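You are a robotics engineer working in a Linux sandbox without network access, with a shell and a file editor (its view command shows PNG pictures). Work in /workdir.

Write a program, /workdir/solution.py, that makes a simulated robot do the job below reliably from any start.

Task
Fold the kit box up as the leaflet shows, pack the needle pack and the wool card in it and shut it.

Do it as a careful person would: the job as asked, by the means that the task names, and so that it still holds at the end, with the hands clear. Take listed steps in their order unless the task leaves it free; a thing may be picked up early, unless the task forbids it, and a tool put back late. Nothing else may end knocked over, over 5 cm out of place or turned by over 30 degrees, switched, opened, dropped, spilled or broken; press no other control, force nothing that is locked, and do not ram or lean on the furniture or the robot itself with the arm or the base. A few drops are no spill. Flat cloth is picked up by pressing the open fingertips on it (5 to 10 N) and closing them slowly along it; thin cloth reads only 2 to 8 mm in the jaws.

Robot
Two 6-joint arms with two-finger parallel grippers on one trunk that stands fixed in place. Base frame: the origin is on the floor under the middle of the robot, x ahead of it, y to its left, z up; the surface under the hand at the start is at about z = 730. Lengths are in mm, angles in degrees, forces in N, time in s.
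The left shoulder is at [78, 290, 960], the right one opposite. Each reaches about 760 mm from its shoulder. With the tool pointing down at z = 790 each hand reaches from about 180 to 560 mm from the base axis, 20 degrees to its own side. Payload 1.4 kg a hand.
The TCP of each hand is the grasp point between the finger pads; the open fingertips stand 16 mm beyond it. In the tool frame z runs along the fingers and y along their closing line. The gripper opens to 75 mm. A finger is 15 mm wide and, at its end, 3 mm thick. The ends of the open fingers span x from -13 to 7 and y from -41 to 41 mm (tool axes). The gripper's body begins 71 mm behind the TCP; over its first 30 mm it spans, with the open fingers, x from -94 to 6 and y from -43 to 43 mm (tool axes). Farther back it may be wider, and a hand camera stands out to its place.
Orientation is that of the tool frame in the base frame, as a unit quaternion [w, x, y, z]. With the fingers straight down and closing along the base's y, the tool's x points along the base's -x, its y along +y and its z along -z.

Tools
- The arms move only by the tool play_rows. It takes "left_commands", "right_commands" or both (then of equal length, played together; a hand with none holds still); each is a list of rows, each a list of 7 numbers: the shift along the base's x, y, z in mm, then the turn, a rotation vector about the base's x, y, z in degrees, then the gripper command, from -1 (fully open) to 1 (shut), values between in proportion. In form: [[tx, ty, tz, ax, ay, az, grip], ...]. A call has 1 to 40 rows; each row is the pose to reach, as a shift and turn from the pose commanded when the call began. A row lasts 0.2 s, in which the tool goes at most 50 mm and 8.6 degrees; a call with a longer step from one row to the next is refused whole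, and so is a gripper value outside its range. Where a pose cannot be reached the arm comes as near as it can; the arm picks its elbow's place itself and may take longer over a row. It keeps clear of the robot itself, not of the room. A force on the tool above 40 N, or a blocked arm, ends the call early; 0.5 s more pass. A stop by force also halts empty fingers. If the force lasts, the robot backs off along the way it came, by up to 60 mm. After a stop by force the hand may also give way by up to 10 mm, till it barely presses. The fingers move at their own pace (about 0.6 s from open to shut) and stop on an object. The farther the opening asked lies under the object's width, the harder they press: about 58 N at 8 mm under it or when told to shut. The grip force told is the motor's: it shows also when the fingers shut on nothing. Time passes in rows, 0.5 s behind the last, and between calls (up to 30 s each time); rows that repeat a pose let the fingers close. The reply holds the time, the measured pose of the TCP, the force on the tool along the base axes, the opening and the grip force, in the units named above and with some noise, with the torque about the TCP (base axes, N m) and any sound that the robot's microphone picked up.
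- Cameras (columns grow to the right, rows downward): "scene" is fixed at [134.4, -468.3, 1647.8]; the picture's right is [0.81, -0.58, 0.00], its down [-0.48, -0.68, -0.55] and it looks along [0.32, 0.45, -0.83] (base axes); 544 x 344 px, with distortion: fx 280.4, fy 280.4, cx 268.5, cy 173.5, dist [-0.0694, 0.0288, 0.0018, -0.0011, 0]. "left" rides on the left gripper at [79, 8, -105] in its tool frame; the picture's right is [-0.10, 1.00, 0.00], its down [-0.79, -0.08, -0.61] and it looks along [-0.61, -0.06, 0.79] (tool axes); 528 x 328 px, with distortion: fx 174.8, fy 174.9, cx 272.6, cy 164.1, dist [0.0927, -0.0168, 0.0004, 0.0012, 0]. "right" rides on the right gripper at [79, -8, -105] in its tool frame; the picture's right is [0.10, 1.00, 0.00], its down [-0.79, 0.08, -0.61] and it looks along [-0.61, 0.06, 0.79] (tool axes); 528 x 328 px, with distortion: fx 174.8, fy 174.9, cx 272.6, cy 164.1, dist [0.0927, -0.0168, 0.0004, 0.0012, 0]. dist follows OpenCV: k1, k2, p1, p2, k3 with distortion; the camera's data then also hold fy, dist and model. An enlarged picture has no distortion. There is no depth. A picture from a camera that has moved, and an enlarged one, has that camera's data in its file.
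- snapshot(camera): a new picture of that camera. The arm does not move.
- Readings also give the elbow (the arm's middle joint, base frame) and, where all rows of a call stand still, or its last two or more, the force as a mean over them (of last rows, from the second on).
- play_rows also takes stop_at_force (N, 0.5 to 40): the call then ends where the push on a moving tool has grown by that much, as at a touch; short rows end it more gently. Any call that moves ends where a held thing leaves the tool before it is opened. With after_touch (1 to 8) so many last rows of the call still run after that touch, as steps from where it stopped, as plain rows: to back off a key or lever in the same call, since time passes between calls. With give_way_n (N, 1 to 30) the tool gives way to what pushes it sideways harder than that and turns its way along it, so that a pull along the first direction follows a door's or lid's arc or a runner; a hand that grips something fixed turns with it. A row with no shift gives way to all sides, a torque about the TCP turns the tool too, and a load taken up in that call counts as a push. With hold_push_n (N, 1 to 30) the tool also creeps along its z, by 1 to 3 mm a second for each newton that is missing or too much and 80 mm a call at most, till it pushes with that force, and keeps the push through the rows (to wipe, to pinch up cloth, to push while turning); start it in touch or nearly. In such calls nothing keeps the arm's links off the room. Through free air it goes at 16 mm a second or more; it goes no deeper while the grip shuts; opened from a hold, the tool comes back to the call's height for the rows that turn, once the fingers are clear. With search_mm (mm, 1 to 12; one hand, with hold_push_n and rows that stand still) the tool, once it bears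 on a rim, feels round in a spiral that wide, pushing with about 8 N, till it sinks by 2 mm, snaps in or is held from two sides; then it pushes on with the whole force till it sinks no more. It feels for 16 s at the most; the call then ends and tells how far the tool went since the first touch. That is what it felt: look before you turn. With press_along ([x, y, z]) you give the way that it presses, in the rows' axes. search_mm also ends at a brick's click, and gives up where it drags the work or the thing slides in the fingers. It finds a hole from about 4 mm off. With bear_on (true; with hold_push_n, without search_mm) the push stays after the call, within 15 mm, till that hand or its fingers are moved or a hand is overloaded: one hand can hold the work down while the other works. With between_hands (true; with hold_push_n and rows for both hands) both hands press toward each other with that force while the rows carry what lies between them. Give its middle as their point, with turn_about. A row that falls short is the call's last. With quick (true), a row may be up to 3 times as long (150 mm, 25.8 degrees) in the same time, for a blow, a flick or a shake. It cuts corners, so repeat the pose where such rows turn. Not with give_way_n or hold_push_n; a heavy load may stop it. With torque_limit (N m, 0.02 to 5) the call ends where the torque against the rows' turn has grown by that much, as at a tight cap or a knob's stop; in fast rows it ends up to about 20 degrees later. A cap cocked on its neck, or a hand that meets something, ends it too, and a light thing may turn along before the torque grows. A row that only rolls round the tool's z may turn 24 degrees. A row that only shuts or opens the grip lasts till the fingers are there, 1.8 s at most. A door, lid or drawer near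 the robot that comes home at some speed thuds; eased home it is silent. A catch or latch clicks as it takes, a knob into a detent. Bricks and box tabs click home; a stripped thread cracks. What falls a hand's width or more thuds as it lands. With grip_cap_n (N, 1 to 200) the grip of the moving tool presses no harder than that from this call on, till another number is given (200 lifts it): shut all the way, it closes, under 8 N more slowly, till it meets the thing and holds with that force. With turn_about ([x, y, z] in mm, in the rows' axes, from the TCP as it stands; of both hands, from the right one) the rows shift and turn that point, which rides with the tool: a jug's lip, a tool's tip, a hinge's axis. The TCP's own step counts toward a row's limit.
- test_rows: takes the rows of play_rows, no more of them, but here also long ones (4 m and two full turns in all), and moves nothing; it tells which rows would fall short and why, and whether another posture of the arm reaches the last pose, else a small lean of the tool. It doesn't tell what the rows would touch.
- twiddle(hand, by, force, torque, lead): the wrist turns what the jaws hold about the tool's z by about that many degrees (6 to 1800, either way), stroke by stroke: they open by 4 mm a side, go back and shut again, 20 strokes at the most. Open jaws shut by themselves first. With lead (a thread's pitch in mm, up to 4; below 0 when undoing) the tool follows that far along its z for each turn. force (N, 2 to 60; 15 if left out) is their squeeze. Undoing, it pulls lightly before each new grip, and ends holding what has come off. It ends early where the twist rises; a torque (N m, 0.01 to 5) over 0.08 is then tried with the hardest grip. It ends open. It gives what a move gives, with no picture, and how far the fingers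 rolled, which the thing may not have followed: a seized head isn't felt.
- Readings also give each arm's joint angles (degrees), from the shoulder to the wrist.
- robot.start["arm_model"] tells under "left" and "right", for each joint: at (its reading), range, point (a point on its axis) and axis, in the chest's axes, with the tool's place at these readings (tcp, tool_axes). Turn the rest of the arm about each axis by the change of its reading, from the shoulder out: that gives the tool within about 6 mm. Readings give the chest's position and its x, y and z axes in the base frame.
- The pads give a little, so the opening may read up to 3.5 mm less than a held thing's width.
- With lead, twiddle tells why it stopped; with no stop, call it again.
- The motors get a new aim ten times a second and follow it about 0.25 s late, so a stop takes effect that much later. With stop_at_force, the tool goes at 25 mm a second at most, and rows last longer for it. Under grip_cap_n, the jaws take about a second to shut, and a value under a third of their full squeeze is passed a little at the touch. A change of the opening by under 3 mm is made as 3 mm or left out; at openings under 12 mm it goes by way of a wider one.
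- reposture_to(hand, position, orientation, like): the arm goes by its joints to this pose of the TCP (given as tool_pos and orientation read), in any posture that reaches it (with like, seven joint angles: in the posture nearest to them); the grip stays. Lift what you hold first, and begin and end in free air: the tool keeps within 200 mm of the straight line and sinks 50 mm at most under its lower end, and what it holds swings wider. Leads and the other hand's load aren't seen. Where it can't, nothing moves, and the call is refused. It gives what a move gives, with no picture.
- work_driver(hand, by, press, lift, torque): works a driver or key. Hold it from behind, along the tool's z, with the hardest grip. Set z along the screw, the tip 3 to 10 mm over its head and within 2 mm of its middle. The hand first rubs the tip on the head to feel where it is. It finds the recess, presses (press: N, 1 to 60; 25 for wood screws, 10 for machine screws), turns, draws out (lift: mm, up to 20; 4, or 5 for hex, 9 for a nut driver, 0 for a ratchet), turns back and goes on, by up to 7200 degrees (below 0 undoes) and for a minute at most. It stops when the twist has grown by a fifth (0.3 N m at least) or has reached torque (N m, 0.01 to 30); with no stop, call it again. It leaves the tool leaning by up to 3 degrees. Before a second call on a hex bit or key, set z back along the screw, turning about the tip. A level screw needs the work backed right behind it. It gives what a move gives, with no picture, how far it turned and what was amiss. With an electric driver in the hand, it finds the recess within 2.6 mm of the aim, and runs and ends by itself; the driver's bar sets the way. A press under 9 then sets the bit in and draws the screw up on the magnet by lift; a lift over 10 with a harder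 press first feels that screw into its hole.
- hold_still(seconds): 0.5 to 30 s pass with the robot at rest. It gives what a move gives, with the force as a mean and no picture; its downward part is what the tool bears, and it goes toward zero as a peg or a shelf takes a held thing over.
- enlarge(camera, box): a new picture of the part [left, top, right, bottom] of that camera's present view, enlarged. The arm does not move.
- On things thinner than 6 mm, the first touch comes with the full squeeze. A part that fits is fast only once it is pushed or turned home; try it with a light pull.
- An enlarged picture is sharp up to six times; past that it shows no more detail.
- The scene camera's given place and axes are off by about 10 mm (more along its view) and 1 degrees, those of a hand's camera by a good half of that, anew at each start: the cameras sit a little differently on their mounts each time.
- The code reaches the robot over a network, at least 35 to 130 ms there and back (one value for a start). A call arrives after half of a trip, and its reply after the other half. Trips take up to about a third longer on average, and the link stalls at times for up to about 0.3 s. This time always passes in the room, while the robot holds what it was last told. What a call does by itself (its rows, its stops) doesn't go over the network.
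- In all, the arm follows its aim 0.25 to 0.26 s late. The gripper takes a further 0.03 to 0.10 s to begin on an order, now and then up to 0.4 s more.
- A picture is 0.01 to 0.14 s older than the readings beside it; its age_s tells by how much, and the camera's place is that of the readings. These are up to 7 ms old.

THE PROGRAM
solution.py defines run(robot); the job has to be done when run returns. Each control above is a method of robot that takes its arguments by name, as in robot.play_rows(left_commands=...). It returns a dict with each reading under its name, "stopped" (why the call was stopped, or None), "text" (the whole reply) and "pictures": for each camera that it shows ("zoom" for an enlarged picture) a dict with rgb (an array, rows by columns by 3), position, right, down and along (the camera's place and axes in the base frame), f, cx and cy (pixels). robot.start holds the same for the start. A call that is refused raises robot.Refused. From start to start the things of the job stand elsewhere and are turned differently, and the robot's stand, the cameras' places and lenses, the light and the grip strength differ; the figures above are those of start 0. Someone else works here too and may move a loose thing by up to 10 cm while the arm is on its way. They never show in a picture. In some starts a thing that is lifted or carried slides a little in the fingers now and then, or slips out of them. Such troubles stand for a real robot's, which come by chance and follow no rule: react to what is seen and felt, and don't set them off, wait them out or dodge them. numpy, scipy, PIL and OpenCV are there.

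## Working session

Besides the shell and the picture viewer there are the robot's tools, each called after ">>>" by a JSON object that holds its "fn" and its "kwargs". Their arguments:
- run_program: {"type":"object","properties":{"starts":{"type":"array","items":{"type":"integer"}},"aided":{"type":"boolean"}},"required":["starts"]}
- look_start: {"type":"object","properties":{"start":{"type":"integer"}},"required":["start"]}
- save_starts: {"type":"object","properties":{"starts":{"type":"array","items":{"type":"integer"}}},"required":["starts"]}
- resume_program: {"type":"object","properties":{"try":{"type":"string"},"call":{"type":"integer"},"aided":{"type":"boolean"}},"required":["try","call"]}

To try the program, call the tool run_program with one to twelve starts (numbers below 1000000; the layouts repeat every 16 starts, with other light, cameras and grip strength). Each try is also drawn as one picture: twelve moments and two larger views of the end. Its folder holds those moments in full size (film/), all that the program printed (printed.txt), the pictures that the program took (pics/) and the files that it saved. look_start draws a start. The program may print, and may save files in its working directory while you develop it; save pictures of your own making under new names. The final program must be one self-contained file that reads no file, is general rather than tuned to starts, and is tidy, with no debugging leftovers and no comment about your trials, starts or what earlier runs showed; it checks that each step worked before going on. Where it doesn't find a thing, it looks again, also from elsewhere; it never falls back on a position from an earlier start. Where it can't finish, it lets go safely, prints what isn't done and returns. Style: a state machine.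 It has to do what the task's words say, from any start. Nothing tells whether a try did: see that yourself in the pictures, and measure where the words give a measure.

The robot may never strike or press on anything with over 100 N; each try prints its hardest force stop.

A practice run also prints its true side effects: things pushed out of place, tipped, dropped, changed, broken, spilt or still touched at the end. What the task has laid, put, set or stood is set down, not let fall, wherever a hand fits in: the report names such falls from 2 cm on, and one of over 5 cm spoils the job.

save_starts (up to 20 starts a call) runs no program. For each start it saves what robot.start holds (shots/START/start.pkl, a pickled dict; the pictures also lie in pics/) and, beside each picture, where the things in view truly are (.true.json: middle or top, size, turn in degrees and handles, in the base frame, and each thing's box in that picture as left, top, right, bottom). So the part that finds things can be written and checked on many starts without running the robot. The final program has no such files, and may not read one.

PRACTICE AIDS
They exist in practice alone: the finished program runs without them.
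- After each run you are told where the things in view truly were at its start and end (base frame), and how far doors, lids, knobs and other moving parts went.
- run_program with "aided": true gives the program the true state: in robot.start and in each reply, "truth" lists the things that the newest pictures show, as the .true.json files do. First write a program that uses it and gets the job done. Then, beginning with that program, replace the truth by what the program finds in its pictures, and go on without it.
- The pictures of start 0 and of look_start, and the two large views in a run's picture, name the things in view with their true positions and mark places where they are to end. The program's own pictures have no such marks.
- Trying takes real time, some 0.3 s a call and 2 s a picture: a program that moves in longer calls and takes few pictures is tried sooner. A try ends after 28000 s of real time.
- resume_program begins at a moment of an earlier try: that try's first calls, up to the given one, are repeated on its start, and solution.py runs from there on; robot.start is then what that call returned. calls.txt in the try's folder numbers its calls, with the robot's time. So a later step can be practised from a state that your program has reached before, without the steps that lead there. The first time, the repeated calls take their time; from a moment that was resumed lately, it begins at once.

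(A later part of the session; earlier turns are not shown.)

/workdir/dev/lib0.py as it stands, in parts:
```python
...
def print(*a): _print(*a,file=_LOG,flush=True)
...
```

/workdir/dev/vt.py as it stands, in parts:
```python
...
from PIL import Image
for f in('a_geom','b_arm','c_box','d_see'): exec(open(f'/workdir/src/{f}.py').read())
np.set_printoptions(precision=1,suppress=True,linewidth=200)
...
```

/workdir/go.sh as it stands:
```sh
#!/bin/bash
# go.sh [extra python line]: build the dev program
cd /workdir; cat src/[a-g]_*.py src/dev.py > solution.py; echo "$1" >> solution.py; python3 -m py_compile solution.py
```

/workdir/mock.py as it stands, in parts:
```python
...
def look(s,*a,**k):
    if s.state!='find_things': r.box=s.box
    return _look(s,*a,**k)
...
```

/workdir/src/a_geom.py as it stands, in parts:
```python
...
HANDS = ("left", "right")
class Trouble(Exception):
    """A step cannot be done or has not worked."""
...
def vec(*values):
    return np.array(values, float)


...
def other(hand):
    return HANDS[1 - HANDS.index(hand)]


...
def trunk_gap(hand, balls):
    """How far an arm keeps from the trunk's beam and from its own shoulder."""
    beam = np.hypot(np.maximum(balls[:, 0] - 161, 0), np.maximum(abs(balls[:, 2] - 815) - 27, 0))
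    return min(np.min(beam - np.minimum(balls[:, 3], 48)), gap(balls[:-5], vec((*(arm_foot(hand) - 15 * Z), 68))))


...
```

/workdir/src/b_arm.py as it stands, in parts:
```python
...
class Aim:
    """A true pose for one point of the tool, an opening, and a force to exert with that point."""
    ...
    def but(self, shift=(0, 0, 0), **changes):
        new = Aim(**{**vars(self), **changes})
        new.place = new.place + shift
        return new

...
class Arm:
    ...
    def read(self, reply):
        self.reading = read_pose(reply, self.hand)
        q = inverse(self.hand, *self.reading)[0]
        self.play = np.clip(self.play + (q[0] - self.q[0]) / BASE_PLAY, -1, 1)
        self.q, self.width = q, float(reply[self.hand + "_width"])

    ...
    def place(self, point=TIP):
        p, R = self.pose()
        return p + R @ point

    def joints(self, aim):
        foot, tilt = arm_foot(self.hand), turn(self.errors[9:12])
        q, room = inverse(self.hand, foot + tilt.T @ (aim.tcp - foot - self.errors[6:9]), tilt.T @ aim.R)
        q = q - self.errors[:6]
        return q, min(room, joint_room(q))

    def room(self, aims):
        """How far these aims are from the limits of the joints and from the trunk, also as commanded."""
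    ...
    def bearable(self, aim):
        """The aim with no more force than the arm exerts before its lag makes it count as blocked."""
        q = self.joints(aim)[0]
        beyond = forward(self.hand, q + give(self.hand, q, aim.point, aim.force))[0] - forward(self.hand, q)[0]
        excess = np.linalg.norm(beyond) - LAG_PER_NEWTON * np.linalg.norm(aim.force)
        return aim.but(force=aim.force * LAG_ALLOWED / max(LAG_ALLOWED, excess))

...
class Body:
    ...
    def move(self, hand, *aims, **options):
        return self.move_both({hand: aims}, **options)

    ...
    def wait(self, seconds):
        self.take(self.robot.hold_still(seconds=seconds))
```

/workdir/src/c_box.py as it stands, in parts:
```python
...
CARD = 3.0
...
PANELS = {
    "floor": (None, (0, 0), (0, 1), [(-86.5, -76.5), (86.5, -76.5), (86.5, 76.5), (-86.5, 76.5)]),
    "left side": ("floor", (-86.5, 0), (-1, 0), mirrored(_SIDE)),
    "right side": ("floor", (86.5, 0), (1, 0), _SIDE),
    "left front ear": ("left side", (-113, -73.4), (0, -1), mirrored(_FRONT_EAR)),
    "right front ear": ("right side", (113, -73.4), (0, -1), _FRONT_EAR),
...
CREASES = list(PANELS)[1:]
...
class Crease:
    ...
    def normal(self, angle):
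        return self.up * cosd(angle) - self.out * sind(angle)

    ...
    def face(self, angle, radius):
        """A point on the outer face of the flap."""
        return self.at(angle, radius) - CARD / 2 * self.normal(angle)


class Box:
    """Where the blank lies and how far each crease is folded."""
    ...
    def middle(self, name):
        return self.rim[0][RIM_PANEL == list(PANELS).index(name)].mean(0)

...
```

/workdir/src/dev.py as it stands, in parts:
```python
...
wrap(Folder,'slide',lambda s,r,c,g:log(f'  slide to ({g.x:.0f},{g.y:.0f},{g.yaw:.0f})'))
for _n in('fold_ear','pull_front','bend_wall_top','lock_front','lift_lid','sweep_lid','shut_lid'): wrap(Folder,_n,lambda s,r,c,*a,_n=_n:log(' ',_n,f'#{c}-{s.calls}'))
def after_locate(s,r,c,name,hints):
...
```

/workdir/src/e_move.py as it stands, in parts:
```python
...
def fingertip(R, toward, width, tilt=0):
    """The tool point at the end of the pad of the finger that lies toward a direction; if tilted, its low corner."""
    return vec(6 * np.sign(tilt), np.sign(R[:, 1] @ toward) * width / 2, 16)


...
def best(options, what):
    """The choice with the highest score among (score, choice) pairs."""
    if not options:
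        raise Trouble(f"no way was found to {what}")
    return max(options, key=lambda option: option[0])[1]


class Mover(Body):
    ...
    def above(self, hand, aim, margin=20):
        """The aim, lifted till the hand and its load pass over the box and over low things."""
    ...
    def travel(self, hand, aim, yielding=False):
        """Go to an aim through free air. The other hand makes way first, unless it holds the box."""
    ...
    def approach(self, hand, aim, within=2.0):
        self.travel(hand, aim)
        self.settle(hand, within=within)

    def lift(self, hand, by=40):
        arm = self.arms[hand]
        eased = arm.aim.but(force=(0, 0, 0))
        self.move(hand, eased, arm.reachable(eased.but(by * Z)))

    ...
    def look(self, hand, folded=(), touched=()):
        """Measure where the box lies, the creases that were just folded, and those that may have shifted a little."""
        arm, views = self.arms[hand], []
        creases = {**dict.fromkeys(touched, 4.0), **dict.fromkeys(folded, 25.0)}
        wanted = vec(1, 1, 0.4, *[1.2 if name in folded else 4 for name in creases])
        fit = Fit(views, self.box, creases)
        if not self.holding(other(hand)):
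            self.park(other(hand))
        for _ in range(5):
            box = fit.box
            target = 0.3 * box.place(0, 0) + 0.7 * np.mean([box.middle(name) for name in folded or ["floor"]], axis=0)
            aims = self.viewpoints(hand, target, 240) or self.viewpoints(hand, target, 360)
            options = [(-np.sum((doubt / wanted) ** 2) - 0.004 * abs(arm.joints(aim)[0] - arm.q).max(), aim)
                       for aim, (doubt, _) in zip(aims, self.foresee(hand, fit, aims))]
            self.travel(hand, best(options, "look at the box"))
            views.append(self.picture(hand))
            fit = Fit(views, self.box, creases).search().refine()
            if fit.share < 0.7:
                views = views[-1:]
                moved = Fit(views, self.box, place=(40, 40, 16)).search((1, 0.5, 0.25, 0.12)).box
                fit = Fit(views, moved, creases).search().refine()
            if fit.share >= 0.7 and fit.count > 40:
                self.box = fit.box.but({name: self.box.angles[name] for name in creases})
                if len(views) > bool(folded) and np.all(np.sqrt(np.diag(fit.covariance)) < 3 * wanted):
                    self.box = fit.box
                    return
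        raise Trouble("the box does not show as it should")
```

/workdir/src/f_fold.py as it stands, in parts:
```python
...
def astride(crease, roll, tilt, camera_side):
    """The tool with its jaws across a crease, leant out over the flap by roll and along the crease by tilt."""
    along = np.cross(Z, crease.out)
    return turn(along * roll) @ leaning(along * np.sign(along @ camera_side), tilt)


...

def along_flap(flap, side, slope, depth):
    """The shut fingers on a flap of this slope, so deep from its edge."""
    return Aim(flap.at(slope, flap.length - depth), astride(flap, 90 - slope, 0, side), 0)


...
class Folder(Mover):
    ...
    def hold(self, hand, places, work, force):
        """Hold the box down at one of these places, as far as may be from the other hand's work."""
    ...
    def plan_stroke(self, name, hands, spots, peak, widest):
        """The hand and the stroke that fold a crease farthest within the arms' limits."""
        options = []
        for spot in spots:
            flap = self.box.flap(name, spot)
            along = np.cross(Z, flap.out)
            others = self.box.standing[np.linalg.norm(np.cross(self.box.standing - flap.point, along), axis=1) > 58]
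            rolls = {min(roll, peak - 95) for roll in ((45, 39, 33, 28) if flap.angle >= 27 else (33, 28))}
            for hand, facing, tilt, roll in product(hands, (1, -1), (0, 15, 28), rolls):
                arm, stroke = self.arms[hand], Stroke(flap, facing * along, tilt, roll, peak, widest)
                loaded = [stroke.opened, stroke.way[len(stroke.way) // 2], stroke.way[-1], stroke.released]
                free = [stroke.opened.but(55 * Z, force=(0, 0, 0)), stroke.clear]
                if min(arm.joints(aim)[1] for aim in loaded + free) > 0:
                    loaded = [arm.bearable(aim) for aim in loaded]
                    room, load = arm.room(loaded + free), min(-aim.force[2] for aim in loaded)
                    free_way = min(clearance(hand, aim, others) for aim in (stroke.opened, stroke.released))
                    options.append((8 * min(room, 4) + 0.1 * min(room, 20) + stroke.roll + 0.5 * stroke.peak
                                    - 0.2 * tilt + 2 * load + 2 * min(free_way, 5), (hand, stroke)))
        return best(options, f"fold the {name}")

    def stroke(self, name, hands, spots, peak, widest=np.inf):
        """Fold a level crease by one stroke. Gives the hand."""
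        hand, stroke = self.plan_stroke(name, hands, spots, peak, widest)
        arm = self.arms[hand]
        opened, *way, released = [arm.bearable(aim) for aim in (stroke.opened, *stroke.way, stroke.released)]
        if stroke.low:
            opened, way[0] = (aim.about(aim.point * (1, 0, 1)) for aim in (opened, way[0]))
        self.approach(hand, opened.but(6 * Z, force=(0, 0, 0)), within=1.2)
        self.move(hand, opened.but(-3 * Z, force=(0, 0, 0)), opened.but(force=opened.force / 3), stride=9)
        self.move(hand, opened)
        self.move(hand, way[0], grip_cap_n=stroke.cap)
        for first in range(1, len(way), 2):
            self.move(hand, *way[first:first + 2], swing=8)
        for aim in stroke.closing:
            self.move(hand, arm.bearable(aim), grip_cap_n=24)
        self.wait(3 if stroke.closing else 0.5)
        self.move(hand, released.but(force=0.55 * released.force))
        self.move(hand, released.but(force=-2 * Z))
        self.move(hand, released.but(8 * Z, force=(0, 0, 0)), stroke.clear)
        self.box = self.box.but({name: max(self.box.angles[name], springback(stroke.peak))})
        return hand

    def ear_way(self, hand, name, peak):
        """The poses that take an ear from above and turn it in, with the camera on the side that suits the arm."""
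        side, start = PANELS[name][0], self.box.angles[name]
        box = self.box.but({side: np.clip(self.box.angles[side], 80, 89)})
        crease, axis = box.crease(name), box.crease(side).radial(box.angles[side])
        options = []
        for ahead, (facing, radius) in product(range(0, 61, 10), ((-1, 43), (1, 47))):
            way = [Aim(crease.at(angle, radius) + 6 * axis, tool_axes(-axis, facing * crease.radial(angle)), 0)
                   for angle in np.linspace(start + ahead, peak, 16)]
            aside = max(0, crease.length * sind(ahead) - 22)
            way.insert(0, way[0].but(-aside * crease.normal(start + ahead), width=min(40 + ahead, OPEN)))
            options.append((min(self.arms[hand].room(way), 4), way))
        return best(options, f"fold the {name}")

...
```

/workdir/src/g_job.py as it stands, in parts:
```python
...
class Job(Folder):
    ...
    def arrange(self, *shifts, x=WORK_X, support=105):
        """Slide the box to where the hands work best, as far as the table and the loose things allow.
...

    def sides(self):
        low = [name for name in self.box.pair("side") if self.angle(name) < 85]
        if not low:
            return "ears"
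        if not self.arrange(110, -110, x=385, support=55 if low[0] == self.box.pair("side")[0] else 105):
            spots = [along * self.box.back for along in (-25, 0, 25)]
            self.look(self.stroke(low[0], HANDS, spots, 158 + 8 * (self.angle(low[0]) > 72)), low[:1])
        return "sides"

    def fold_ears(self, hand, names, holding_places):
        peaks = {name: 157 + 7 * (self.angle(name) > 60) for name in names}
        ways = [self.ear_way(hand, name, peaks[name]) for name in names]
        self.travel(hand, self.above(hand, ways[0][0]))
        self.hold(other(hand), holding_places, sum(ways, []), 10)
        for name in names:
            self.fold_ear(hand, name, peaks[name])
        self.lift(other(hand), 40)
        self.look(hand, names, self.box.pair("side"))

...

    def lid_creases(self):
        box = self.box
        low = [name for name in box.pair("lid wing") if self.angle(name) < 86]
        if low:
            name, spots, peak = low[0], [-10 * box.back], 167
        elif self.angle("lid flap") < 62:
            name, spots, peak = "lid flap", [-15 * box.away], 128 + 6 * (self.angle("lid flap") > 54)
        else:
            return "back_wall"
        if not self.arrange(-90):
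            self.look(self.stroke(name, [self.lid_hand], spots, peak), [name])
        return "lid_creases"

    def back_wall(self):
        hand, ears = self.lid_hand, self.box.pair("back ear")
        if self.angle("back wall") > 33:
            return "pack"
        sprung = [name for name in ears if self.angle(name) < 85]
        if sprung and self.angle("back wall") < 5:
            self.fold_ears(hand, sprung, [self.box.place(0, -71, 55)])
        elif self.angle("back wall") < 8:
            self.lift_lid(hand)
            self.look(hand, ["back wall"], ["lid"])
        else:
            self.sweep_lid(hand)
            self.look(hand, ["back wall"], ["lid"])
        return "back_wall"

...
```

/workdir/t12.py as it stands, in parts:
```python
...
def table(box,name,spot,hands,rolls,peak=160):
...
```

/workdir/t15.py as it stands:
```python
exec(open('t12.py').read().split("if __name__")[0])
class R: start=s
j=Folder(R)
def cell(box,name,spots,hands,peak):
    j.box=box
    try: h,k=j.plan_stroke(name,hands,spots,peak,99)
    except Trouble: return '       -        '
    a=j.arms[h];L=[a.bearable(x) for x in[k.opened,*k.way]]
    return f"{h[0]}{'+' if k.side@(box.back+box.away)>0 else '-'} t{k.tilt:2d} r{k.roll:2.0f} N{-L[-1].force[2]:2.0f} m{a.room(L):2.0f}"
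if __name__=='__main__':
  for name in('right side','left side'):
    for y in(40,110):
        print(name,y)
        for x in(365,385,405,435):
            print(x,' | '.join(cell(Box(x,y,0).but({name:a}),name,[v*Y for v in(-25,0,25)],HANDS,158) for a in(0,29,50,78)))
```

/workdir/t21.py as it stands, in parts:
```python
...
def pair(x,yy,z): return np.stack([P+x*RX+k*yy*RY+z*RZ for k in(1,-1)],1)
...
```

```bash
cd /workdir && sed -i 's/balls\[:, 0\] - 161, 0/balls[:, 0] - 165, 0/' src/a_geom.py && ./go.sh && python3 - <<'EOF'
exec(open('t15.py').read().split("if __name__")[0].replace('''split("''','''split("if __name__")[0])#''') if False else open('t15.py').read().rsplit("if __name__",1)[0])
for name in('right side','left side'):
    for y in(0,60,120,180):
        print(name,y)
        for x in(385,405,425,445):
            print(x,' | '.join(cell(Box(x,y,0).but({name:a}),name,[v*Y for v in(-25,0,25)],HANDS,128) for a in(0,29,45)))
EOF
```

```text
right side 0
385 r- t15 r33 N14 m15 | r- t15 r33 N14 m32 | r- t15 r33 N14 m39
405 r- t28 r33 N10 m26 | r- t15 r33 N13 m14 | r- t15 r33 N13 m21
425 r- t28 r33 N 9 m 7 | r- t28 r33 N10 m24 | r- t28 r33 N 9 m32
445        -         |        -         | r- t28 r33 N 9 m13
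right side 60
385 l+ t 0 r33 N22 m14 | l+ t 0 r33 N23 m29 | l+ t 0 r33 N23 m31
405 l+ t15 r33 N13 m24 | l+ t 0 r33 N20 m13 | l+ t 0 r28 N23 m20
425 l- t 0 r33 N11 m 6 | l+ t15 r33 N12 m23 | l+ t15 r33 N12 m30
445 l+ t28 r33 N10 m 7 | l- t 0 r33 N10 m 7 | l- t 0 r33 N10 m 6
right side 120
385 l+ t 0 r33 N23 m29 | l+ t 0 r33 N23 m30 | l+ t 0 r33 N23 m32
405 l+ t 0 r33 N20 m23 | l+ t 0 r33 N20 m32 | l+ t 0 r33 N21 m31
425 l- t 0 r33 N12 m14 | l+ t 0 r33 N18 m22 | l+ t 0 r28 N21 m28
445 l- t 0 r33 N11 m11 | l- t 0 r33 N11 m14 | l+ t 0 r28 N19 m11
right side 180
385 l+ t 0 r33 N23 m31 | l+ t 0 r33 N23 m37 | l+ t 0 r33 N23 m39
405 l+ t 0 r33 N20 m25 | l+ t 0 r33 N20 m33 | l+ t 0 r28 N23 m35
425 l+ t 0 r33 N17 m17 | l+ t 0 r33 N18 m26 | l+ t 0 r28 N21 m29
445 l- t 0 r33 N12 m21 | l+ t 0 r33 N15 m23 | l+ t 0 r28 N19 m23
left side 0
385 r- t 0 r33 N23 m12 | r- t 0 r33 N23 m10 | r- t 0 r33 N23 m 7
405 r- t 0 r33 N23 m 7 | r- t 0 r33 N23 m 5 | r- t15 r33 N23 m18
425 r- t15 r33 N23 m18 | r- t15 r33 N23 m17 | r- t15 r33 N23 m13
445 r- t15 r33 N23 m13 | r- t15 r33 N23 m11 | r- t15 r33 N23 m 6
left side 60
385 l+ t 0 r33 N23 m12 | l+ t 0 r33 N23 m15 | l+ t 0 r33 N23 m15
405 l+ t 0 r33 N23 m15 | l+ t 0 r33 N23 m13 | l+ t 0 r33 N23 m11
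425 l+ t 0 r33 N23 m10 | l+ t 0 r33 N23 m 9 | l+ t 0 r33 N23 m 5
445 l+ t 0 r33 N23 m 6 | l+ t15 r33 N23 m15 | l+ t15 r33 N23 m12
left side 120
385 l+ t 0 r33 N23 m 4 | l+ t 0 r33 N23 m13 | l+ t 0 r33 N23 m18
405 l+ t 0 r33 N23 m16 | l+ t 0 r33 N23 m18 | l+ t 0 r33 N23 m16
425 l+ t 0 r33 N23 m16 | l+ t 0 r33 N23 m14 | l+ t 0 r33 N23 m12
445 l+ t 0 r33 N23 m11 | l+ t 0 r33 N23 m10 | l- t 0 r33 N23 m 7
left side 180
385 r- t28 r33 N23 m17 | l+ t 0 r33 N23 m 7 | l+ t 0 r33 N23 m15
405 l+ t 0 r33 N23 m12 | l+ t 0 r33 N23 m20 | l+ t 0 r33 N23 m19
425 l+ t 0 r33 N23 m19 | l+ t 0 r33 N23 m17 | l- t 0 r33 N23 m17
445 l- t 0 r33 N23 m17 | l- t 0 r33 N23 m16 | l- t 0 r33 N23 m14
```

```bash
cd /workdir && grep -l "press 24" runs/*/log.txt runs/*/printed.txt 2>/dev/null | head; f=$(grep -l "press 24" runs/*/log.txt runs/*/printed.txt 2>/dev/null | head -1); cut -c1-260 $f | head -30; cat runs/070_start15/log.txt | cut -c1-200
```

```text
runs/037_start15/log.txt
[np.float64(14.79785322214542), np.float64(45.39739254520539)]
hold right 34 [   0. -150.    3.] [ 0.   0.5 -0.9]
sweep l at [74.9 26.8 39.1] miss [ 6.  -1.8  2.1] [-0.7 -1.1 -0.1] F [ 2.  -1.7  0.7] w 0.0 | [385, 11, 731] 0.0 t0 ls=80.2 rs=107.0
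sweep l at [55.1 27.4 29.9] miss [11.3 -2.4  6.2] [-1.1 -2.2 -0.2] F [ 5.4 -1.5  2. ] w 0.0 | [385, 11, 731] 0.0 t0 ls=80.2 rs=135.6
sweep l at [52.  26.7 27.4] miss [ 4.8 -1.7  1. ] [-0.3 -1.2 -0.5] F [ 5.6 -1.6  5.4] w 0.0 | [384, 11, 731] 0.0 t0 ls=80.2 rbe=-3.6 rfe=-3.6 rs=138.1
press 12 l at [48.  26.7 21.2] miss [ 5.4 -1.7  2.8] [-0.2 -1.1 -0.2] F [ 3.7 -1.  12.1] w 0.0 | [384, 11, 731] 0.0 t0 ls=80.2 rbe=-19.7 rfe=-19.4 rs=145.2
press 18 l at [44.3 25.7 16.2] miss [ 9.  -0.7  7.8] [-0.1 -1.5 -0.1] F [ 4.6 -1.4 17.2] w 0.0 | [384, 11, 731] 0.0 t0 ls=80.2 rbe=-37.3 rfe=-36.9 rs=151.1
press 24 l at [38.2 26.2  6.7] miss [15.2 -1.2 17.3] [-0.6 -2.7  0.1] F [ 5.6 -1.3 21.5] w 0.0 | [384, 11, 731] 0.0 t0 ls=80.2 rbe=-77.7 rfe=-77.4 rs=162.5
free [384, 11, 732] 0.0 t0 ls=80.2 rbe=-39.7 rfe=-39.5 rs=95.0
sweep l at [-78.8  24.7  41.5] miss [-3.2  0.3 -0.2] [ 0.2  0.6 -0.1] F [-1.8  1.4  0.6] w 0.0 | [384, 11, 732] 0.0 t0 ls=99.3 rbe=-39.7 rfe=-39.5 rs=95.0
sweep l at [-59.4  24.4  34.1] miss [-7.4  0.6  2.3] [-0.   1.1 -0.1] F [-2.8  1.8  1. ] w 0.0 | [384, 11, 732] 0.0 t0 ls=126.7 rbe=-39.7 rfe=-39.5 rs=95.0
sweep l at [-52.6  24.4  28.6] miss [-4.3  0.6 -0.2] [-0.3  0.8 -0. ] F [-4.8  0.6  3.9] w 0.0 | [384, 11, 731] 0.0 t0 lbe=-3.0 lfe=-3.0 ls=137.6 rbe=-39.7 rfe=-39.5 rs=95.0
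press 12 l at [-51.4  23.5  22.6] miss [-1.9  1.5  1.4] [ 0.4 -0.4 -0.1] F [-2.1 -0.2 11.8] w 0.0 | [384, 11, 731] 0.0 t0 lbe=-17.8 lfe=-17.6 ls=144.5 rbe=-39.7 rfe=-39.5 rs=95.0
press 18 l at [-49.5  23.4  18.5] miss [-3.9  1.6  5.5] [ 0.4 -0.3 -0.1] F [-2.6 -0.6 17.8] w 0.0 | [384, 11, 731] 0.0 t0 lbe=-34.5 lfe=-34.1 ls=150.3 rbe=-39.7 rfe=-39.5 rs=95.0
press 24 l at [-46.2  22.9   9.8] miss [-7.2  2.1 14.1] [ 0.4  0.3 -0.1] F [-2.4 -1.  21. ] w 0.0 | [384, 11, 731] 0.0 t0 lbe=-76.7 lfe=-76.4 ls=162.3 rbe=-39.7 rfe=-39.5 rs=95.0
free [384, 11, 732] 0.0 t0 lbe=-38.5 lfe=-38.3 ls=94.6 rbe=-39.7 rfe=-39.5 rs=95.0
STATE sides t 286.1
resumed /workdir/runs/066_start15/st_133.0.pkl
== sides #61 t=133.0 real=0 [443, 50] -23.0 t0 
  slide to (385,70,0)
  see l (406,73,-10) err[-6.4  3.9  0.6] q1.00/162/1
  slide to (385,70,0)
  see l (392,67,-3) err[-6.4  3.9  1.7] q0.99/148/1
  stroke rs l cam+1 tilt0 roll33 d10 peak39 N19 room16
  see l (389,65,-3) err[-4.9  1.2  1.6] rs=14/14 q0.97/314/2
  stroke rs l cam+1 tilt0 roll33 d14 peak56 N20 room20
  see l (384,67,-3) err[-4.6  0.8  0.7] rs=23/23 q0.96/315/2
  stroke rs l cam+1 tilt0 roll33 d16 peak68 N21 room31
  see l (382,67,-3) err[-4.6  1.1  0.7] rs=30/30 q0.97/324/2
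  stroke rs l cam+1 tilt0 roll45 d16 peak91 N17 room31
  see l (383,69,-4) err[-4.   3.3  0.4] rs=52/52 q1.00/197/2
  stroke rs l cam+1 tilt0 roll45 d28 peak158 N18 room35
  NOTE sides/stroke:1266 row 1 (left hand): the arm was blocked (hand on something o
  see l (372,67,-4) err[-4.2  1.2  1.1] rs=77/75 q0.98/313/2
  stroke rs l cam+1 tilt0 roll45 d47 peak166 N23 room17
  NOTE sides/stroke:1266 row 1 (left hand): the arm was blocked (hand on something o
  NOTE sides/stroke:1266 row 5 (left hand): the arm was blocked (hand on something o
  see l (353,67,-5) err[-4.7  1.9  1.1] rs=84/82 q0.95/277/2
  slide to (385,70,0)
  see l (382,67,-1) err[-7.7  0.7  0.9] q0.91/116/1
  stroke rs l cam+1 tilt0 roll45 d51 peak166 N23 room27
  NOTE sides/stroke:1266 row 1 (left hand): the arm was blocked (hand on something o
  see l (379,69,-1) err[-3.8  4.   0.8] rs=86/85 q0.90/290/2
  stroke ls l cam+1 tilt0 roll33 d10 peak39 N23 room17
  see l (376,68,-2) err[-7.5  2.6  0.3] ls=6/9 q0.76/203/2
  stroke ls l cam+1 tilt0 roll33 d13 peak47 N23 room14
  see l (376,68,-2) err[-7.6  3.9  0.4] ls=19/20 q0.78/173/2
  stroke ls l cam+1 tilt0 roll33 d15 peak61 N23 room19
  see l (380,65,-1) err[-5.3  0.7  0.6] ls=13/25 q0.78/314/2
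  stroke ls l cam+1 tilt0 roll33 d14 peak54 N23 room19
  see l (378,66,-2) err[-6.8  1.7  0.1] ls=30/32 q0.94/235/2
  stroke ls l cam+1 tilt15 roll45 d16 peak91 N23 room10
  NOTE sides/stroke:1261  left hand out of reach, approached as far as the arm can: row 3 (row 3: the arm would meet the robot's body; s
  NOTE sides/stroke:1262  left hand out of reach, approached as far as the arm can: row 1 (row 1: the arm would meet the robot's body; s
  NOTE sides/stroke:1264 row 5 (left hand): the force on the tool passed its limit a
  see l (389,63,-1) err[-5.7  3.6  0.7] ls=34/36 q0.89/263/2
  stroke ls l cam+1 tilt15 roll45 d17 peak98 N23 room7
  see l (394,61,-2) err[-5.   3.2  1.4] ls=53/57 q0.90/223/2
END sides #401 t=700.9 real=295 [399, 58] -3.0 t0 ls=57 rbe=-10 rfe=-10 rs=84 ([515.0, 435.0, 739.0], -1.0) ([490.0, -221.0, 740.0], -45.0)
```

```bash
cd /workdir && python3 - <<'EOF'
exec(open('t15.py').read().rsplit("if __name__",1)[0])
name='left side'
for y in(60,120,180,230):
    print(name,y)
    for x in(445,470,495):
        print(x,' | '.join(cell(Box(x,y,0).but({name:a}),name,[v*Y for v in(-25,0,25)],HANDS,140) for a in(0,29,42)))
up={n:90 for n in CREASES[:9]}
for name in('left lid wing','right lid wing'):
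  for y in(-130,-90,-50,0):
    print(name,y)
    for x in((400,445,470,495) if name[0]=='l' else (385,410,435)):
        print(x,' | '.join(cell(Box(x,y,0).but({**up,name:a}),name,[-10*Y],['left'],167) for a in(0,29,50,78)))
EOF
```

```text
left side 60
445 l+ t 0 r33 N23 m 6 | l+ t15 r39 N23 m 4 | l+ t28 r39 N23 m12
470 l+ t15 r33 N23 m11 | l+ t28 r39 N23 m 7 | l+ t15 r33 N23 m 5
495 l+ t28 r33 N23 m14 | l+ t28 r33 N23 m12 | l+ t28 r33 N23 m 8
left side 120
445 l+ t 0 r33 N23 m11 | l- t 0 r39 N23 m 5 | l+ t15 r39 N23 m 4
470 l- t 0 r33 N23 m 7 | l+ t28 r39 N23 m 7 | l- t 0 r33 N23 m 7
495 l- t 0 r33 N23 m 5 | l+ t15 r33 N23 m 4 | l- t 0 r28 N23 m10
left side 180
445 l- t 0 r33 N23 m17 | l- t 0 r39 N23 m 7 | l- t 0 r39 N23 m 5
470 l- t 0 r33 N23 m13 | l+ t28 r39 N23 m 6 | l- t 0 r33 N23 m 9
495 l- t 0 r33 N23 m 7 | l- t 0 r33 N23 m 5 | l- t 0 r28 N23 m12
left side 230
445 l- t 0 r33 N23 m18 | l- t 0 r39 N23 m 8 | l- t 0 r39 N23 m 5
470 l- t 0 r33 N23 m13 | l+ t28 r39 N23 m 4 | l- t 0 r33 N23 m10
495 l- t 0 r33 N23 m 8 | l- t 0 r33 N23 m 6 | l- t 0 r28 N23 m12
left lid wing -130
400 l+ t 0 r33 N23 m13 | l+ t28 r45 N23 m 6 | l+ t28 r45 N23 m 9 | l+ t28 r45 N23 m 5
445 l+ t15 r33 N23 m15 | l+ t28 r39 N23 m11 | l+ t28 r39 N23 m 6 | l+ t28 r33 N23 m16
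470 l+ t15 r33 N23 m 8 | l+ t28 r33 N23 m16 | l+ t28 r33 N23 m10 | l+ t28 r33 N23 m 7
495 l+ t28 r33 N23 m12 | l+ t28 r33 N23 m 7 | l+ t28 r28 N23 m13 | l+ t28 r28 N23 m 9
left lid wing -90
400 l+ t 0 r33 N23 m17 | l+ t15 r45 N23 m 4 | l+ t28 r45 N23 m 8 | l+ t28 r45 N23 m 5
445 l+ t 0 r33 N23 m 7 | l+ t28 r39 N23 m10 | l+ t28 r39 N23 m 6 | l+ t15 r33 N23 m 6
470 l+ t15 r33 N23 m10 | l+ t15 r33 N23 m 6 | l+ t28 r33 N23 m10 | l- t 0 r28 N23 m 5
495 l+ t28 r33 N23 m12 | l+ t28 r33 N23 m 7 | l+ t28 r28 N23 m13 | l+ t28 r28 N23 m10
left lid wing -50
400 l+ t 0 r33 N23 m20 | l- t 0 r45 N23 m 4 | l+ t28 r45 N23 m 7 | l+ t28 r45 N23 m 4
445 l+ t 0 r33 N23 m11 | l+ t28 r39 N23 m 9 | l+ t28 r39 N23 m 5 | l- t 0 r33 N23 m 7
470 l- t 0 r33 N23 m 9 | l- t 0 r33 N23 m 7 | l+ t28 r33 N23 m10 | l- t 0 r28 N23 m 9
495 l+ t15 r33 N23 m 5 | l+ t28 r33 N23 m 7 | l- t 0 r28 N23 m 5 | l+ t28 r28 N23 m10
left lid wing 0
400 l+ t 0 r33 N23 m15 | l- t 0 r45 N23 m 5 | l+ t28 r45 N23 m 5 | l- t 0 r39 N23 m 9
445 l- t 0 r33 N23 m16 | l- t 0 r39 N23 m 4 | l- t 0 r33 N23 m11 | l- t 0 r33 N23 m 8
470 l- t 0 r33 N23 m11 | l- t 0 r33 N23 m 8 | l- t 0 r33 N23 m 4 | l- t 0 r28 N23 m11
495 l- t 0 r33 N23 m 5 | l+ t28 r33 N23 m 5 | l- t 0 r28 N23 m 7 | l- t 0 r28 N23 m 4
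right lid wing -130
385 l+ t 0 r33 N23 m15 | l+ t 0 r45 N19 m30 | l+ t 0 r45 N20 m32 | l+ t 0 r45 N23 m35
410 l+ t15 r33 N13 m22 | l+ t 0 r45 N16 m12 | l+ t 0 r45 N17 m21 | l+ t 0 r45 N18 m30
435 l+ t28 r33 N10 m21 | l+ t15 r45 N10 m19 | l+ t15 r45 N10 m28 | l+ t 0 r45 N16 m13
right lid wing -90
385 l+ t 0 r33 N23 m28 | l+ t 0 r45 N19 m35 | l+ t 0 r45 N21 m37 | l+ t 0 r45 N23 m40
410 l+ t 0 r33 N19 m12 | l+ t 0 r45 N16 m29 | l+ t 0 r45 N17 m32 | l+ t 0 r45 N19 m35
435 l- t 0 r33 N11 m10 | l+ t 0 r45 N14 m10 | l+ t 0 r45 N14 m18 | l+ t 0 r45 N16 m29
right lid wing -50
385 l+ t 0 r33 N23 m32 | l+ t 0 r45 N19 m39 | l+ t 0 r45 N20 m37 | l+ t 0 r45 N22 m35
410 l+ t 0 r33 N19 m25 | l+ t 0 r45 N16 m34 | l+ t 0 r45 N17 m36 | l+ t 0 r45 N18 m39
435 l- t 0 r33 N12 m15 | l+ t 0 r45 N14 m26 | l+ t 0 r45 N14 m30 | l+ t 0 r45 N15 m34
right lid wing 0
385 l+ t 0 r33 N22 m36 | l+ t 0 r45 N17 m33 | l+ t 0 r45 N18 m30 | l+ t 0 r45 N20 m28
410 l+ t 0 r28 N23 m30 | l+ t 0 r45 N15 m38 | l+ t 0 r45 N15 m35 | l+ t 0 r45 N17 m33
435 l+ t 0 r33 N16 m21 | l+ t 0 r45 N13 m32 | l+ t 0 r45 N13 m35 | l+ t 0 r28 N23 m38
```

```bash
cd /workdir && cat > ed.py <<'EOF'
def sub(f,a,b):
    f='/workdir/src/'+f+'.py';s=open(f).read();assert s.count(a)==1,(f,a,s.count(a));open(f,'w').write(s.replace(a,b))
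def between(f,a,b,new):
    f='/workdir/src/'+f+'.py';s=open(f).read();assert s.count(a)==1,(f,a,s.count(a));i=s.index(a);j=s.index(b,i+1);open(f,'w').write(s[:i]+new+s[j:])
EOF
python3 - <<'EOF'
from ed import *
sub('f_fold','def along_flap(','''def sweeping(flap, R, angle, moment):
    """The back of the shut fingers on a standing flap: on its edge till it is upright, and then on its face."""
    point, radius = fingertip(R, -flap.out, 7), flap.length - 11
    if angle < 90:
        point, radius = fingertip(R, -flap.out, 10) - 11 * Z, flap.length
    return Aim(flap.face(angle, radius), R, 0, point, moment / radius * flap.normal(angle))


def along_flap(''')
sub('f_fold','''            rolls = {min(roll, peak - 95) for roll in ((45, 39, 33, 28) if flap.angle >= 27 else (33, 28))}
''','''            rolls = (45, 39, 33, 28) if flap.angle >= 27 else (33, 28)
''')
sub('f_fold','''                if min(arm.joints(aim)[1] for aim in loaded + free) > 0:
''','''                if stroke.closing and stroke.roll > peak - 95:
                    continue
                if min(arm.joints(aim)[1] for aim in loaded + free) > 0:
''')
between('f_fold','''        self.move(hand, opened)
''','''        self.move(hand, released.but(8''','''        parts = [([opened], stroke.cap), *[(way[max(i, 0):i + 2], stroke.cap) for i in range(-1, len(way), 2)],
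                 *[([arm.bearable(aim)], 24) for aim in stroke.closing]]
        if all(self.move(hand, *aims, swing=8, grip_cap_n=cap) for aims, cap in parts):
            self.wait(3 if stroke.closing else 0.5)
            self.move(hand, released.but(force=0.55 * released.force))
            self.move(hand, released.but(force=-2 * Z))
''')
sub('f_fold','    def ear_way(','''    def sweep_side(self, name, force):
        """Turn a half raised side over onto the floor and press it there, so that it springs back upright."""
        box, options = self.box, []
        for hand, along, facing, tilt in product(HANDS, (-25, 0, 25), (1, -1), (0, 12, 24)):
            arm, flap = self.arms[hand], box.flap(name, along * box.back)
            R = astride(flap, 0, tilt, facing * box.back)
            way = [sweeping(flap, R, angle, min(4 * (angle - flap.angle), 35 + 1.65 * angle))
                   for angle in np.linspace(flap.angle, 140, 14)]
            before = way[0].but(14 * flap.out)
            pressed = sweeping(flap, R, 148, 0).but(force=-force * (Z + 0.22 * flap.out))
            if min(arm.joints(aim)[1] for aim in (before.but(50 * Z), pressed)) > 3:
                pressed = arm.bearable(pressed)
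                score = min(arm.room([before, *way[::4], pressed]), 12) - 3 * pressed.force[2] - 0.3 * tilt
                options.append((score + 0.05 * along * (1 if hand == self.lid_hand else -1),
                                (hand, flap, before, way, pressed)))
        hand, flap, before, way, pressed = best(options, f"fold the {name}")
        self.travel(hand, self.above(hand, before))
        self.hold(other(hand), [box.place(0, -150 if hand == self.lid_hand else 160, CARD)], way[::4], 12)
        self.approach(hand, before)
        if all(self.move(hand, *part, stride=10) for part in (way[:5], way[5:10], way[10:], [pressed])):
            self.wait(4)
            self.box = box.but({name: 90, **{ear: -22 for ear in CREASES if PANELS[ear][0] == name}})
        back = [sweeping(flap, before.R, angle, 3 * (angle - 88)) for angle in (140, 125, 110, 95, 88)]
        self.move(hand, *back, back[-1].but(14 * flap.out), stride=15)
        self.lift(hand, 40)
        self.lift(other(hand), 40)
        return hand

    def ear_way(''')
between('g_job','    def sides(self):','    def fold_ears(','''    def arrange_for(self, name, *shifts):
        """Slide the box to where a flap on its far side is in reach, or one on its near side lies on the table."""
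        if (self.box.middle(name) - self.box.place(0, 0)) @ self.box.away > 0:
            return self.arrange(*shifts, x=392, support=55)
        return self.arrange(*shifts, x=np.clip(self.table_edge + 160, 400, 475))

    def sides(self):
        low = [name for name in self.box.pair("side") if self.angle(name) < 85]
        if not low:
            return "ears"
        name = low[0]
        if self.arrange_for(name, 120, -120):
            pass
        elif self.angle(name) < 45:
            self.look(self.stroke(name, HANDS, [along * self.box.back for along in (-25, 0, 25)], 130), [name])
        else:
            hand = self.sweep_side(name, 24 if self.angle(name) > 75 else 21)
            self.look(hand, [name], [ear for ear in CREASES if PANELS[ear][0] == name])
        return "sides"

''')
between('g_job','    def lid_creases(self):','    def back_wall(','''    def lid_creases(self):
        hand, low = self.lid_hand, [name for name in self.box.pair("lid wing") if self.angle(name) < 86]
        if low:
            if not self.arrange_for(low[0], -70):
                self.look(self.stroke(low[0], [hand], [-10 * self.box.back], 167), low[:1])
        elif self.angle("lid flap") >= 62:
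            return "back_wall"
        elif not self.arrange(-90):
            self.stroke("lid flap", [hand], [-15 * self.box.away], 128 + 6 * (self.angle("lid flap") > 54))
            self.look(hand, ["lid flap"])
        return "lid_creases"

''')
sub('e_move','dict.fromkeys(touched, 4.0)','dict.fromkeys(touched, 6.0)')
between('e_move','''            if fit.share >= 0.7 and fit.count > 40:''','''        raise Trouble("the box does not''','''            if fit.share >= 0.7 and fit.count > 40:
                doubts = np.sqrt(np.diag(fit.covariance))
                self.box = fit.box.but({name: self.box.angles[name] for name in creases})
                if len(views) > 2 or len(views) > bool(folded) and np.all(doubts < 2 * wanted):
                    self.box = fit.box.but({name: self.box.angles[name] for name, change, doubt
                                            in zip(creases, fit.values[3:], doubts[3:]) if abs(change) < 2 * doubt > 6})
                    return
''')
sub('e_move','''        """Measure where the box lies, the creases that were just folded, and those that may have shifted a little."""
''','''        """Measure where the box lies, the creases that were just folded, and those that may have shifted a little.

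        A crease that shows poorly keeps its expected angle, unless the pictures speak against it.
        """
''')
sub('dev',"for _n in('fold_ear',","for _n in('sweep_side','fold_ear',")
EOF
./go.sh && (python3 mock.py 15 > /tmp/o15 2>&1 & python3 mock.py 8 > /tmp/o8 2>&1; wait); tail -3 /tmp/o15 /tmp/o8; grep -v "^  see\|^  stroke" /tmp/mk8/log.txt | cut -c1-150; grep "!!\|TROUBLE\|END" /tmp/mk15/log.txt | cut -c1-150
```

```text
== find_blank #0 t=0 real=0 
== calibrate #4 t=7.4 real=1 
  calib 20 [1.  1.2 1.2 0.6 1.2 0.9 1.5 1.1 1.3 1.5 1.3 1.2 0.8 0.9 1.2 0.7 1.4 1.5 0.8 0.7]
  edge 330.0 far 691 find_things [ 511.9   70.1 -173. ] 
== find_things #47 t=91.89999999999999 real=10 
  found wool card [577.7 353.4] 106 None calls 3
  found needle pack [ 658.1 -325.2] 150 None calls 3
== sides #57 t=117.79999999999998 real=11 
  slide to (392,120,180)
  sweep_side #141-162
  slide to (475,80,180)
  sweep_side #268-289
== ears #295 t=448.09999999999945 real=27 
  slide to (435,-40,180)
  fold_ear #323-337
  fold_ear #337-351
  TROUBLE Trouble('the left hand cannot reach a pose that it needs') ['ears:1729', 'fold_ears:1717', 'travel:1008', 'move:352', 'move_both:359']
    !! left limit [ 22.  60.  56.  66.  89. 120.] -2 ears/fold_ears/travel 1008
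    !! left limit [ 21.  60.  54.  67.  89. 120.] -2 fold_ear/approach/travel 1008
    !! left limit [ 22.  61.  53.  68.  89. 120.] -2 fold_ear/approach/settle 407
    !! left limit [ 22.  61.  56.  65.  89. 120.] -2 ears/fold_ears/fold_ear 1341
    !! left limit [ 22.  62.  57.  64.  89. 120.] -2 ears/fold_ears/fold_ear 1341
    !! left limit [ 22.  63.  57.  62.  89. 120.] -2 ears/fold_ears/fold_ear 1341
    !! left limit [ 22.  60.  61.  60.  89. 120.] -2 ears/fold_ears/fold_ear 1342
    !! left limit [ 22.  60.  61.  60.  89. 120.] -2 fold_ears/fold_ear/grip 411
  TROUBLE Trouble('the left hand cannot reach a pose that it needs') ['ears:1729', 'fold_ears:1720', 'w:1904', 'fold_ear:1344', 'move:352', 'move_both
  TROUBLE Trouble('the left hand cannot reach a pose that it needs') ['ears:1729', 'fold_ears:1720', 'w:1904', 'fold_ear:1344', 'move:352', 'move_both
    !! left limit [ 21.  60.  56.  66.  89. 120.] -2 ears/fold_ears/travel 1008
    !! left limit [ 22.  61.  54.  68.  89. 120.] -2 fold_ear/approach/settle 407
    !! left limit [ 22.  62.  57.  63.  89. 120.] -2 ears/fold_ears/fold_ear 1341
    !! left limit [ 22.  63.  58.  62.  89. 120.] -2 ears/fold_ears/fold_ear 1341
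  TROUBLE Trouble('the left hand cannot reach a pose that it needs') ['ears:1729', 'fold_ears:1720', 'w:1904', 'fold_ear:1344', 'move:352', 'move_both
    !! left limit [ 21.  60.  56.  65.  89. 120.] -2 ears/fold_ears/travel 1008
    !! left limit [ 22.  59.  61.  60.  89. 120.] -2 ears/fold_ears/fold_ear 1342
    !! left limit [ 22.  59.  61.  60.  89. 120.] -2 fold_ears/fold_ear/grip 411
  TROUBLE Trouble('the left hand cannot reach a pose that it needs') ['ears:1729', 'fold_ears:1720', 'w:1904', 'fold_ear:1344', 'move:352', 'move_both
    !! left limit [ 22.  61.  54.  67.  89. 120.] -2 fold_ear/approach/settle 407
  TROUBLE Trouble('the left hand cannot reach a pose that it needs') ['ears:1729', 'fold_ears:1720', 'w:1904', 'fold_ear:1344', 'move:352', 'move_both
    !! left limit [ 21.  60.  54.  67.  89. 119.] -1 fold_ear/approach/travel 1008
    !! left limit [ 21.  61.  54.  67.  89. 120.] -2 fold_ear/approach/settle 407
    !! left limit [ 21.  61.  56.  65.  89. 120.] -2 ears/fold_ears/fold_ear 1341
  TROUBLE Trouble('the left hand cannot reach a pose that it needs') ['ears:1729', 'fold_ears:1720', 'w:1904', 'fold_ear:1344', 'move:352', 'move_both
    !! left limit [ 21.  60.  56.  65.  89. 119.] -1 ears/fold_ears/travel 1008
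    !! left limit [ 21.  62.  57.  63.  89. 120.] -2 ears/fold_ears/fold_ear 1341
    !! left limit [ 21.  63.  58.  62.  89. 120.] -2 ears/fold_ears/fold_ear 1341
  TROUBLE Trouble('the left hand cannot reach a pose that it needs') ['ears:1729', 'fold_ears:1720', 'w:1904', 'fold_ear:1344', 'move:352', 'move_both
END ears #580 t=947.5000000000031 real=49 
    !! right near body -3 locate/overlook/travel 1008
  TROUBLE Trouble('the right hand cannot reach a pose that it needs') ['ears:1729', 'fold_ears:1717', 'travel:1008', 'move:352', 'move_both:359']
  TROUBLE Trouble('the right hand cannot reach a pose that it needs') ['ears:1729', 'fold_ears:1717', 'travel:1008', 'move:352', 'move_both:359']
  TROUBLE Trouble('the right hand cannot reach a pose that it needs') ['ears:1729', 'fold_ears:1717', 'travel:1008', 'move:352', 'move_both:359']
  TROUBLE Trouble('the right hand cannot reach a pose that it needs') ['ears:1729', 'fold_ears:1717', 'travel:1008', 'move:352', 'move_both:359']
  TROUBLE Trouble('the right hand cannot reach a pose that it needs') ['ears:1729', 'fold_ears:1717', 'travel:1008', 'move:352', 'move_both:359']
    !! right hits box -5 ears/fold_ears/travel 1008
  TROUBLE Trouble('the right hand cannot reach a pose that it needs') ['ears:1729', 'fold_ears:1720', 'w:1904', 'fold_ear:1340', 'approach:1018', 'tra
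    !! right hits box -8 stand_clear/park/travel 1008
    !! right hits box -8 fold_ear/approach/travel 1008
  TROUBLE Trouble('the right hand cannot reach a pose that it needs') ['wall_top:1746', 'w:1904', 'bend_wall_top:1400', 'move:352', 'move_both:359']
  TROUBLE Trouble('the right hand cannot reach a pose that it needs') ['wall_top:1746', 'w:1904', 'bend_wall_top:1400', 'move:352', 'move_both:359']
  TROUBLE Trouble('the right hand cannot reach a pose that it needs') ['wall_top:1746', 'w:1904', 'bend_wall_top:1400', 'move:352', 'move_both:359']
  TROUBLE Trouble('the right hand cannot reach a pose that it needs') ['wall_top:1746', 'w:1904', 'bend_wall_top:1400', 'move:352', 'move_both:359']
  TROUBLE Trouble('the right hand cannot reach a pose that it needs') ['wall_top:1746', 'w:1904', 'bend_wall_top:1400', 'move:352', 'move_both:359']
END wall_top #676 t=1084.4000000000058 real=51 tail: option used in invalid context -- 3
```

```bash
cd /workdir && cat t12.py | head -20; cat > t23.py <<'EOF'
exec(open('t15.py').read().rsplit("if __name__",1)[0])
def ear(box,name,hand):
    j.box=box;way=j.ear_way(hand,name,157);a=j.arms[hand];q=vec(*[a.joints(x)[0] for x in way])
    return f"{hand[0]} m{a.room(way):3.0f} w{way[0].width:2.0f} {q[0,5]:4.0f}>{q[-1,5]:4.0f}"
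for start in(0,-22):
  for y in(-40,0,40,80):
    for x in(400,435):
        B=Box(x,y,0).but({'left side':89,'right side':89})
        print(start,x,y,' | '.join(ear(B.but({n:start}),n,h) for n,h in(('right back ear','left'),('left back ear','left'),('right front ear','right'),('left front ear','right'))),'||',' | '.join(ear(B.but({n:start}),n,h) for n,h in(('right back ear','right'),('left back ear','right'),('right front ear','left'),('left front ear','left'))))
EOF
python3 t23.py
```

```text
import pickle,glob
for f in sorted(glob.glob('src/[a-g]_*.py')): exec(open(f).read())
np.set_printoptions(precision=0,suppress=True,linewidth=200)
s=pickle.load(open('shots/15/start.pkl','rb'));A={h:Arm(h,s) for h in HANDS}
def table(box,name,spot,hands,rolls,peak=160):
    flap=box.flap(name,spot*box.back);along=np.cross(Z,flap.out);along*=np.sign(along[1]+.01*-along[0]);print(name,flap.angle,flap.point[:2])
    for h in hands:
        for fac in(1,-1):
            row=[]
            for tilt in(-12,0,15,28):
                for roll in rolls:
                    k=Stroke(flap,fac*along,tilt,roll,peak,99);L=[k.opened,k.way[len(k.way)//2],k.way[-1]];a=A[h]
                    r0=min(a.joints(x)[1] for x in L)
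                    row.append(f"{r0:4.0f}/{a.room([a.bearable(x) for x in L]):4.0f}/"+','.join(f"{-a.bearable(x).force[2]:.0f}" for x in L[::2]) if r0>-25 else '      -        ')
            print(' ',h[0],fac,' | '.join(row))
if __name__=='__main__':
  table(Box(410,40,0).but({'left side':43}),'left side',0,HANDS,(45,))
  table(Box(410,40,0).but({'left side':0}),'left side',0,HANDS,(33,))
  table(Box(410,40,0).but({'right side':0}),'right side',0,HANDS,(33,))
  table(Box(410,40,0).but({'right side':45}),'right side',0,HANDS,(45,))
0 400 -40 l m 19 w40  -59>  99 | l m 15 w60  103> -16 | r m 27 w40  -67>  91 | r m  6 w40  112> -24 || r m-13 w75 -103> 146 | r m  9 w40  -31> 109 | l m-66 w60  114> -23 | l m-26 w40  -27> 117
0 435 -40 l m -2 w60  -40>  97 | l m  7 w50  111> -20 | r m 24 w40  -68>  89 | r m  9 w40  109> -27 || r m-37 w75 -105> 143 | r m  8 w40  -34> 105 | l m-91 w60  112> -26 | l m-28 w40  146> -58
0 400 0 l m 23 w40  -63>  95 | l m 10 w50  108> -20 | r m 23 w40  -63>  95 | r m 10 w50  108> -20 || r m-39 w60  111> -26 | r m -1 w50  -20> 113 | l m-39 w60  111> -26 | l m -1 w50  -20> 113
0 435 0 l m 14 w40  -64>  93 | l m 13 w50  105> -23 | r m 14 w40  -64>  93 | r m 13 w50  105> -23 || r m-65 w60  109> -28 | r m -8 w40  -32> 110 | l m-65 w60  109> -28 | l m -8 w40  -32> 110
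0 400 40 l m 27 w40  -67>  91 | l m  6 w40  112> -24 | r m 19 w40  -59>  99 | r m 15 w60  103> -16 || r m-66 w60  114> -23 | r m-26 w40  -27> 117 | l m-13 w60  108> -29 | l m  9 w40  -31> 109
0 435 40 l m 24 w40  -68>  89 | l m  9 w40  109> -27 | r m -2 w60  -40>  97 | r m  7 w50  111> -20 || r m-91 w60  112> -26 | r m-28 w40  146> -58 | l m-38 w75 -105> 143 | l m  8 w40  -34> 105
0 400 80 l m 32 w40  -72>  86 | l m 15 w40  103> -28 | r m  3 w40  -55> 103 | r m  9 w60  109> -13 || r m-94 w60  117> -21 | r m-28 w75 -146> -52 | l m 10 w60  105> -33 | l m 14 w40  -33> 104
0 435 80 l m 28 w40  -73>  85 | l m 16 w40  102> -32 | r m -8 w50  126> -71 | r m 12 w60  106> -17 || r m-118 w60  114> -23 | r m-30 w40  148> -55 | l m-11 w75 -108> 139 | l m 17 w40  -37> 101
-22 400 -40 l m 19 w40  -81>  99 | l m 12 w75  106> -16 | r m 27 w40  -89>  91 | r m  4 w60  114> -24 || r m-14 w60  130> -29 | r m  9 w40  -50> 109 | l m-67 w60  136> -23 | l m -6 w40  -46> 117
-22 435 -40 l m -1 w70  119> -74 | l m  4 w70  114> -20 | r m 24 w40  -90>  89 | r m  7 w60  111> -27 || r m-42 w60  128> -32 | r m  8 w40  -53> 105 | l m-92 w60  134> -26 | l m -6 w40  124> -58
-22 400 0 l m 23 w40  -85>  95 | l m  7 w70  111> -20 | r m 23 w40  -85>  95 | r m  7 w70  111> -20 || r m-40 w60  133> -26 | r m -0 w70  -21> 113 | l m-40 w60  133> -26 | l m -0 w70  -21> 113
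-22 435 0 l m 14 w40  -86>  93 | l m 10 w70  108> -23 | r m 14 w40  -86>  93 | r m 10 w70  108> -23 || r m-66 w60  131> -28 | r m -3 w40  121> -61 | l m-66 w60  131> -28 | l m -3 w40  121> -61
-22 400 40 l m 27 w40  -89>  91 | l m  4 w60  114> -24 | r m 19 w40  -81>  99 | r m 12 w75  106> -16 || r m-67 w60  136> -23 | r m -6 w40  -46> 117 | l m-14 w60  130> -29 | l m  9 w40  -50> 109
-22 435 40 l m 24 w40  -90>  89 | l m  7 w60  111> -27 | r m -1 w70  119> -74 | r m  4 w70  114> -20 || r m-92 w60  134> -26 | r m -6 w40  124> -58 | l m-42 w60  128> -32 | l m  8 w40  -53> 105
-22 400 80 l m 24 w40  -94>  86 | l m 12 w60  106> -28 | r m  3 w40  -77> 103 | r m  6 w75  112> -13 || r m-95 w60  139> -21 | r m-11 w40  129> -52 | l m  1 w70  116> -33 | l m 14 w40  -52> 104
-22 435 80 l m 23 w40  -95>  85 | l m 14 w60  104> -32 | r m -0 w50  103> -71 | r m 10 w75  108> -17 || r m-119 w60  136> -23 | r m -8 w40  126> -55 | l m-20 w60  124> -35 | l m 17 w40  -56> 101
```

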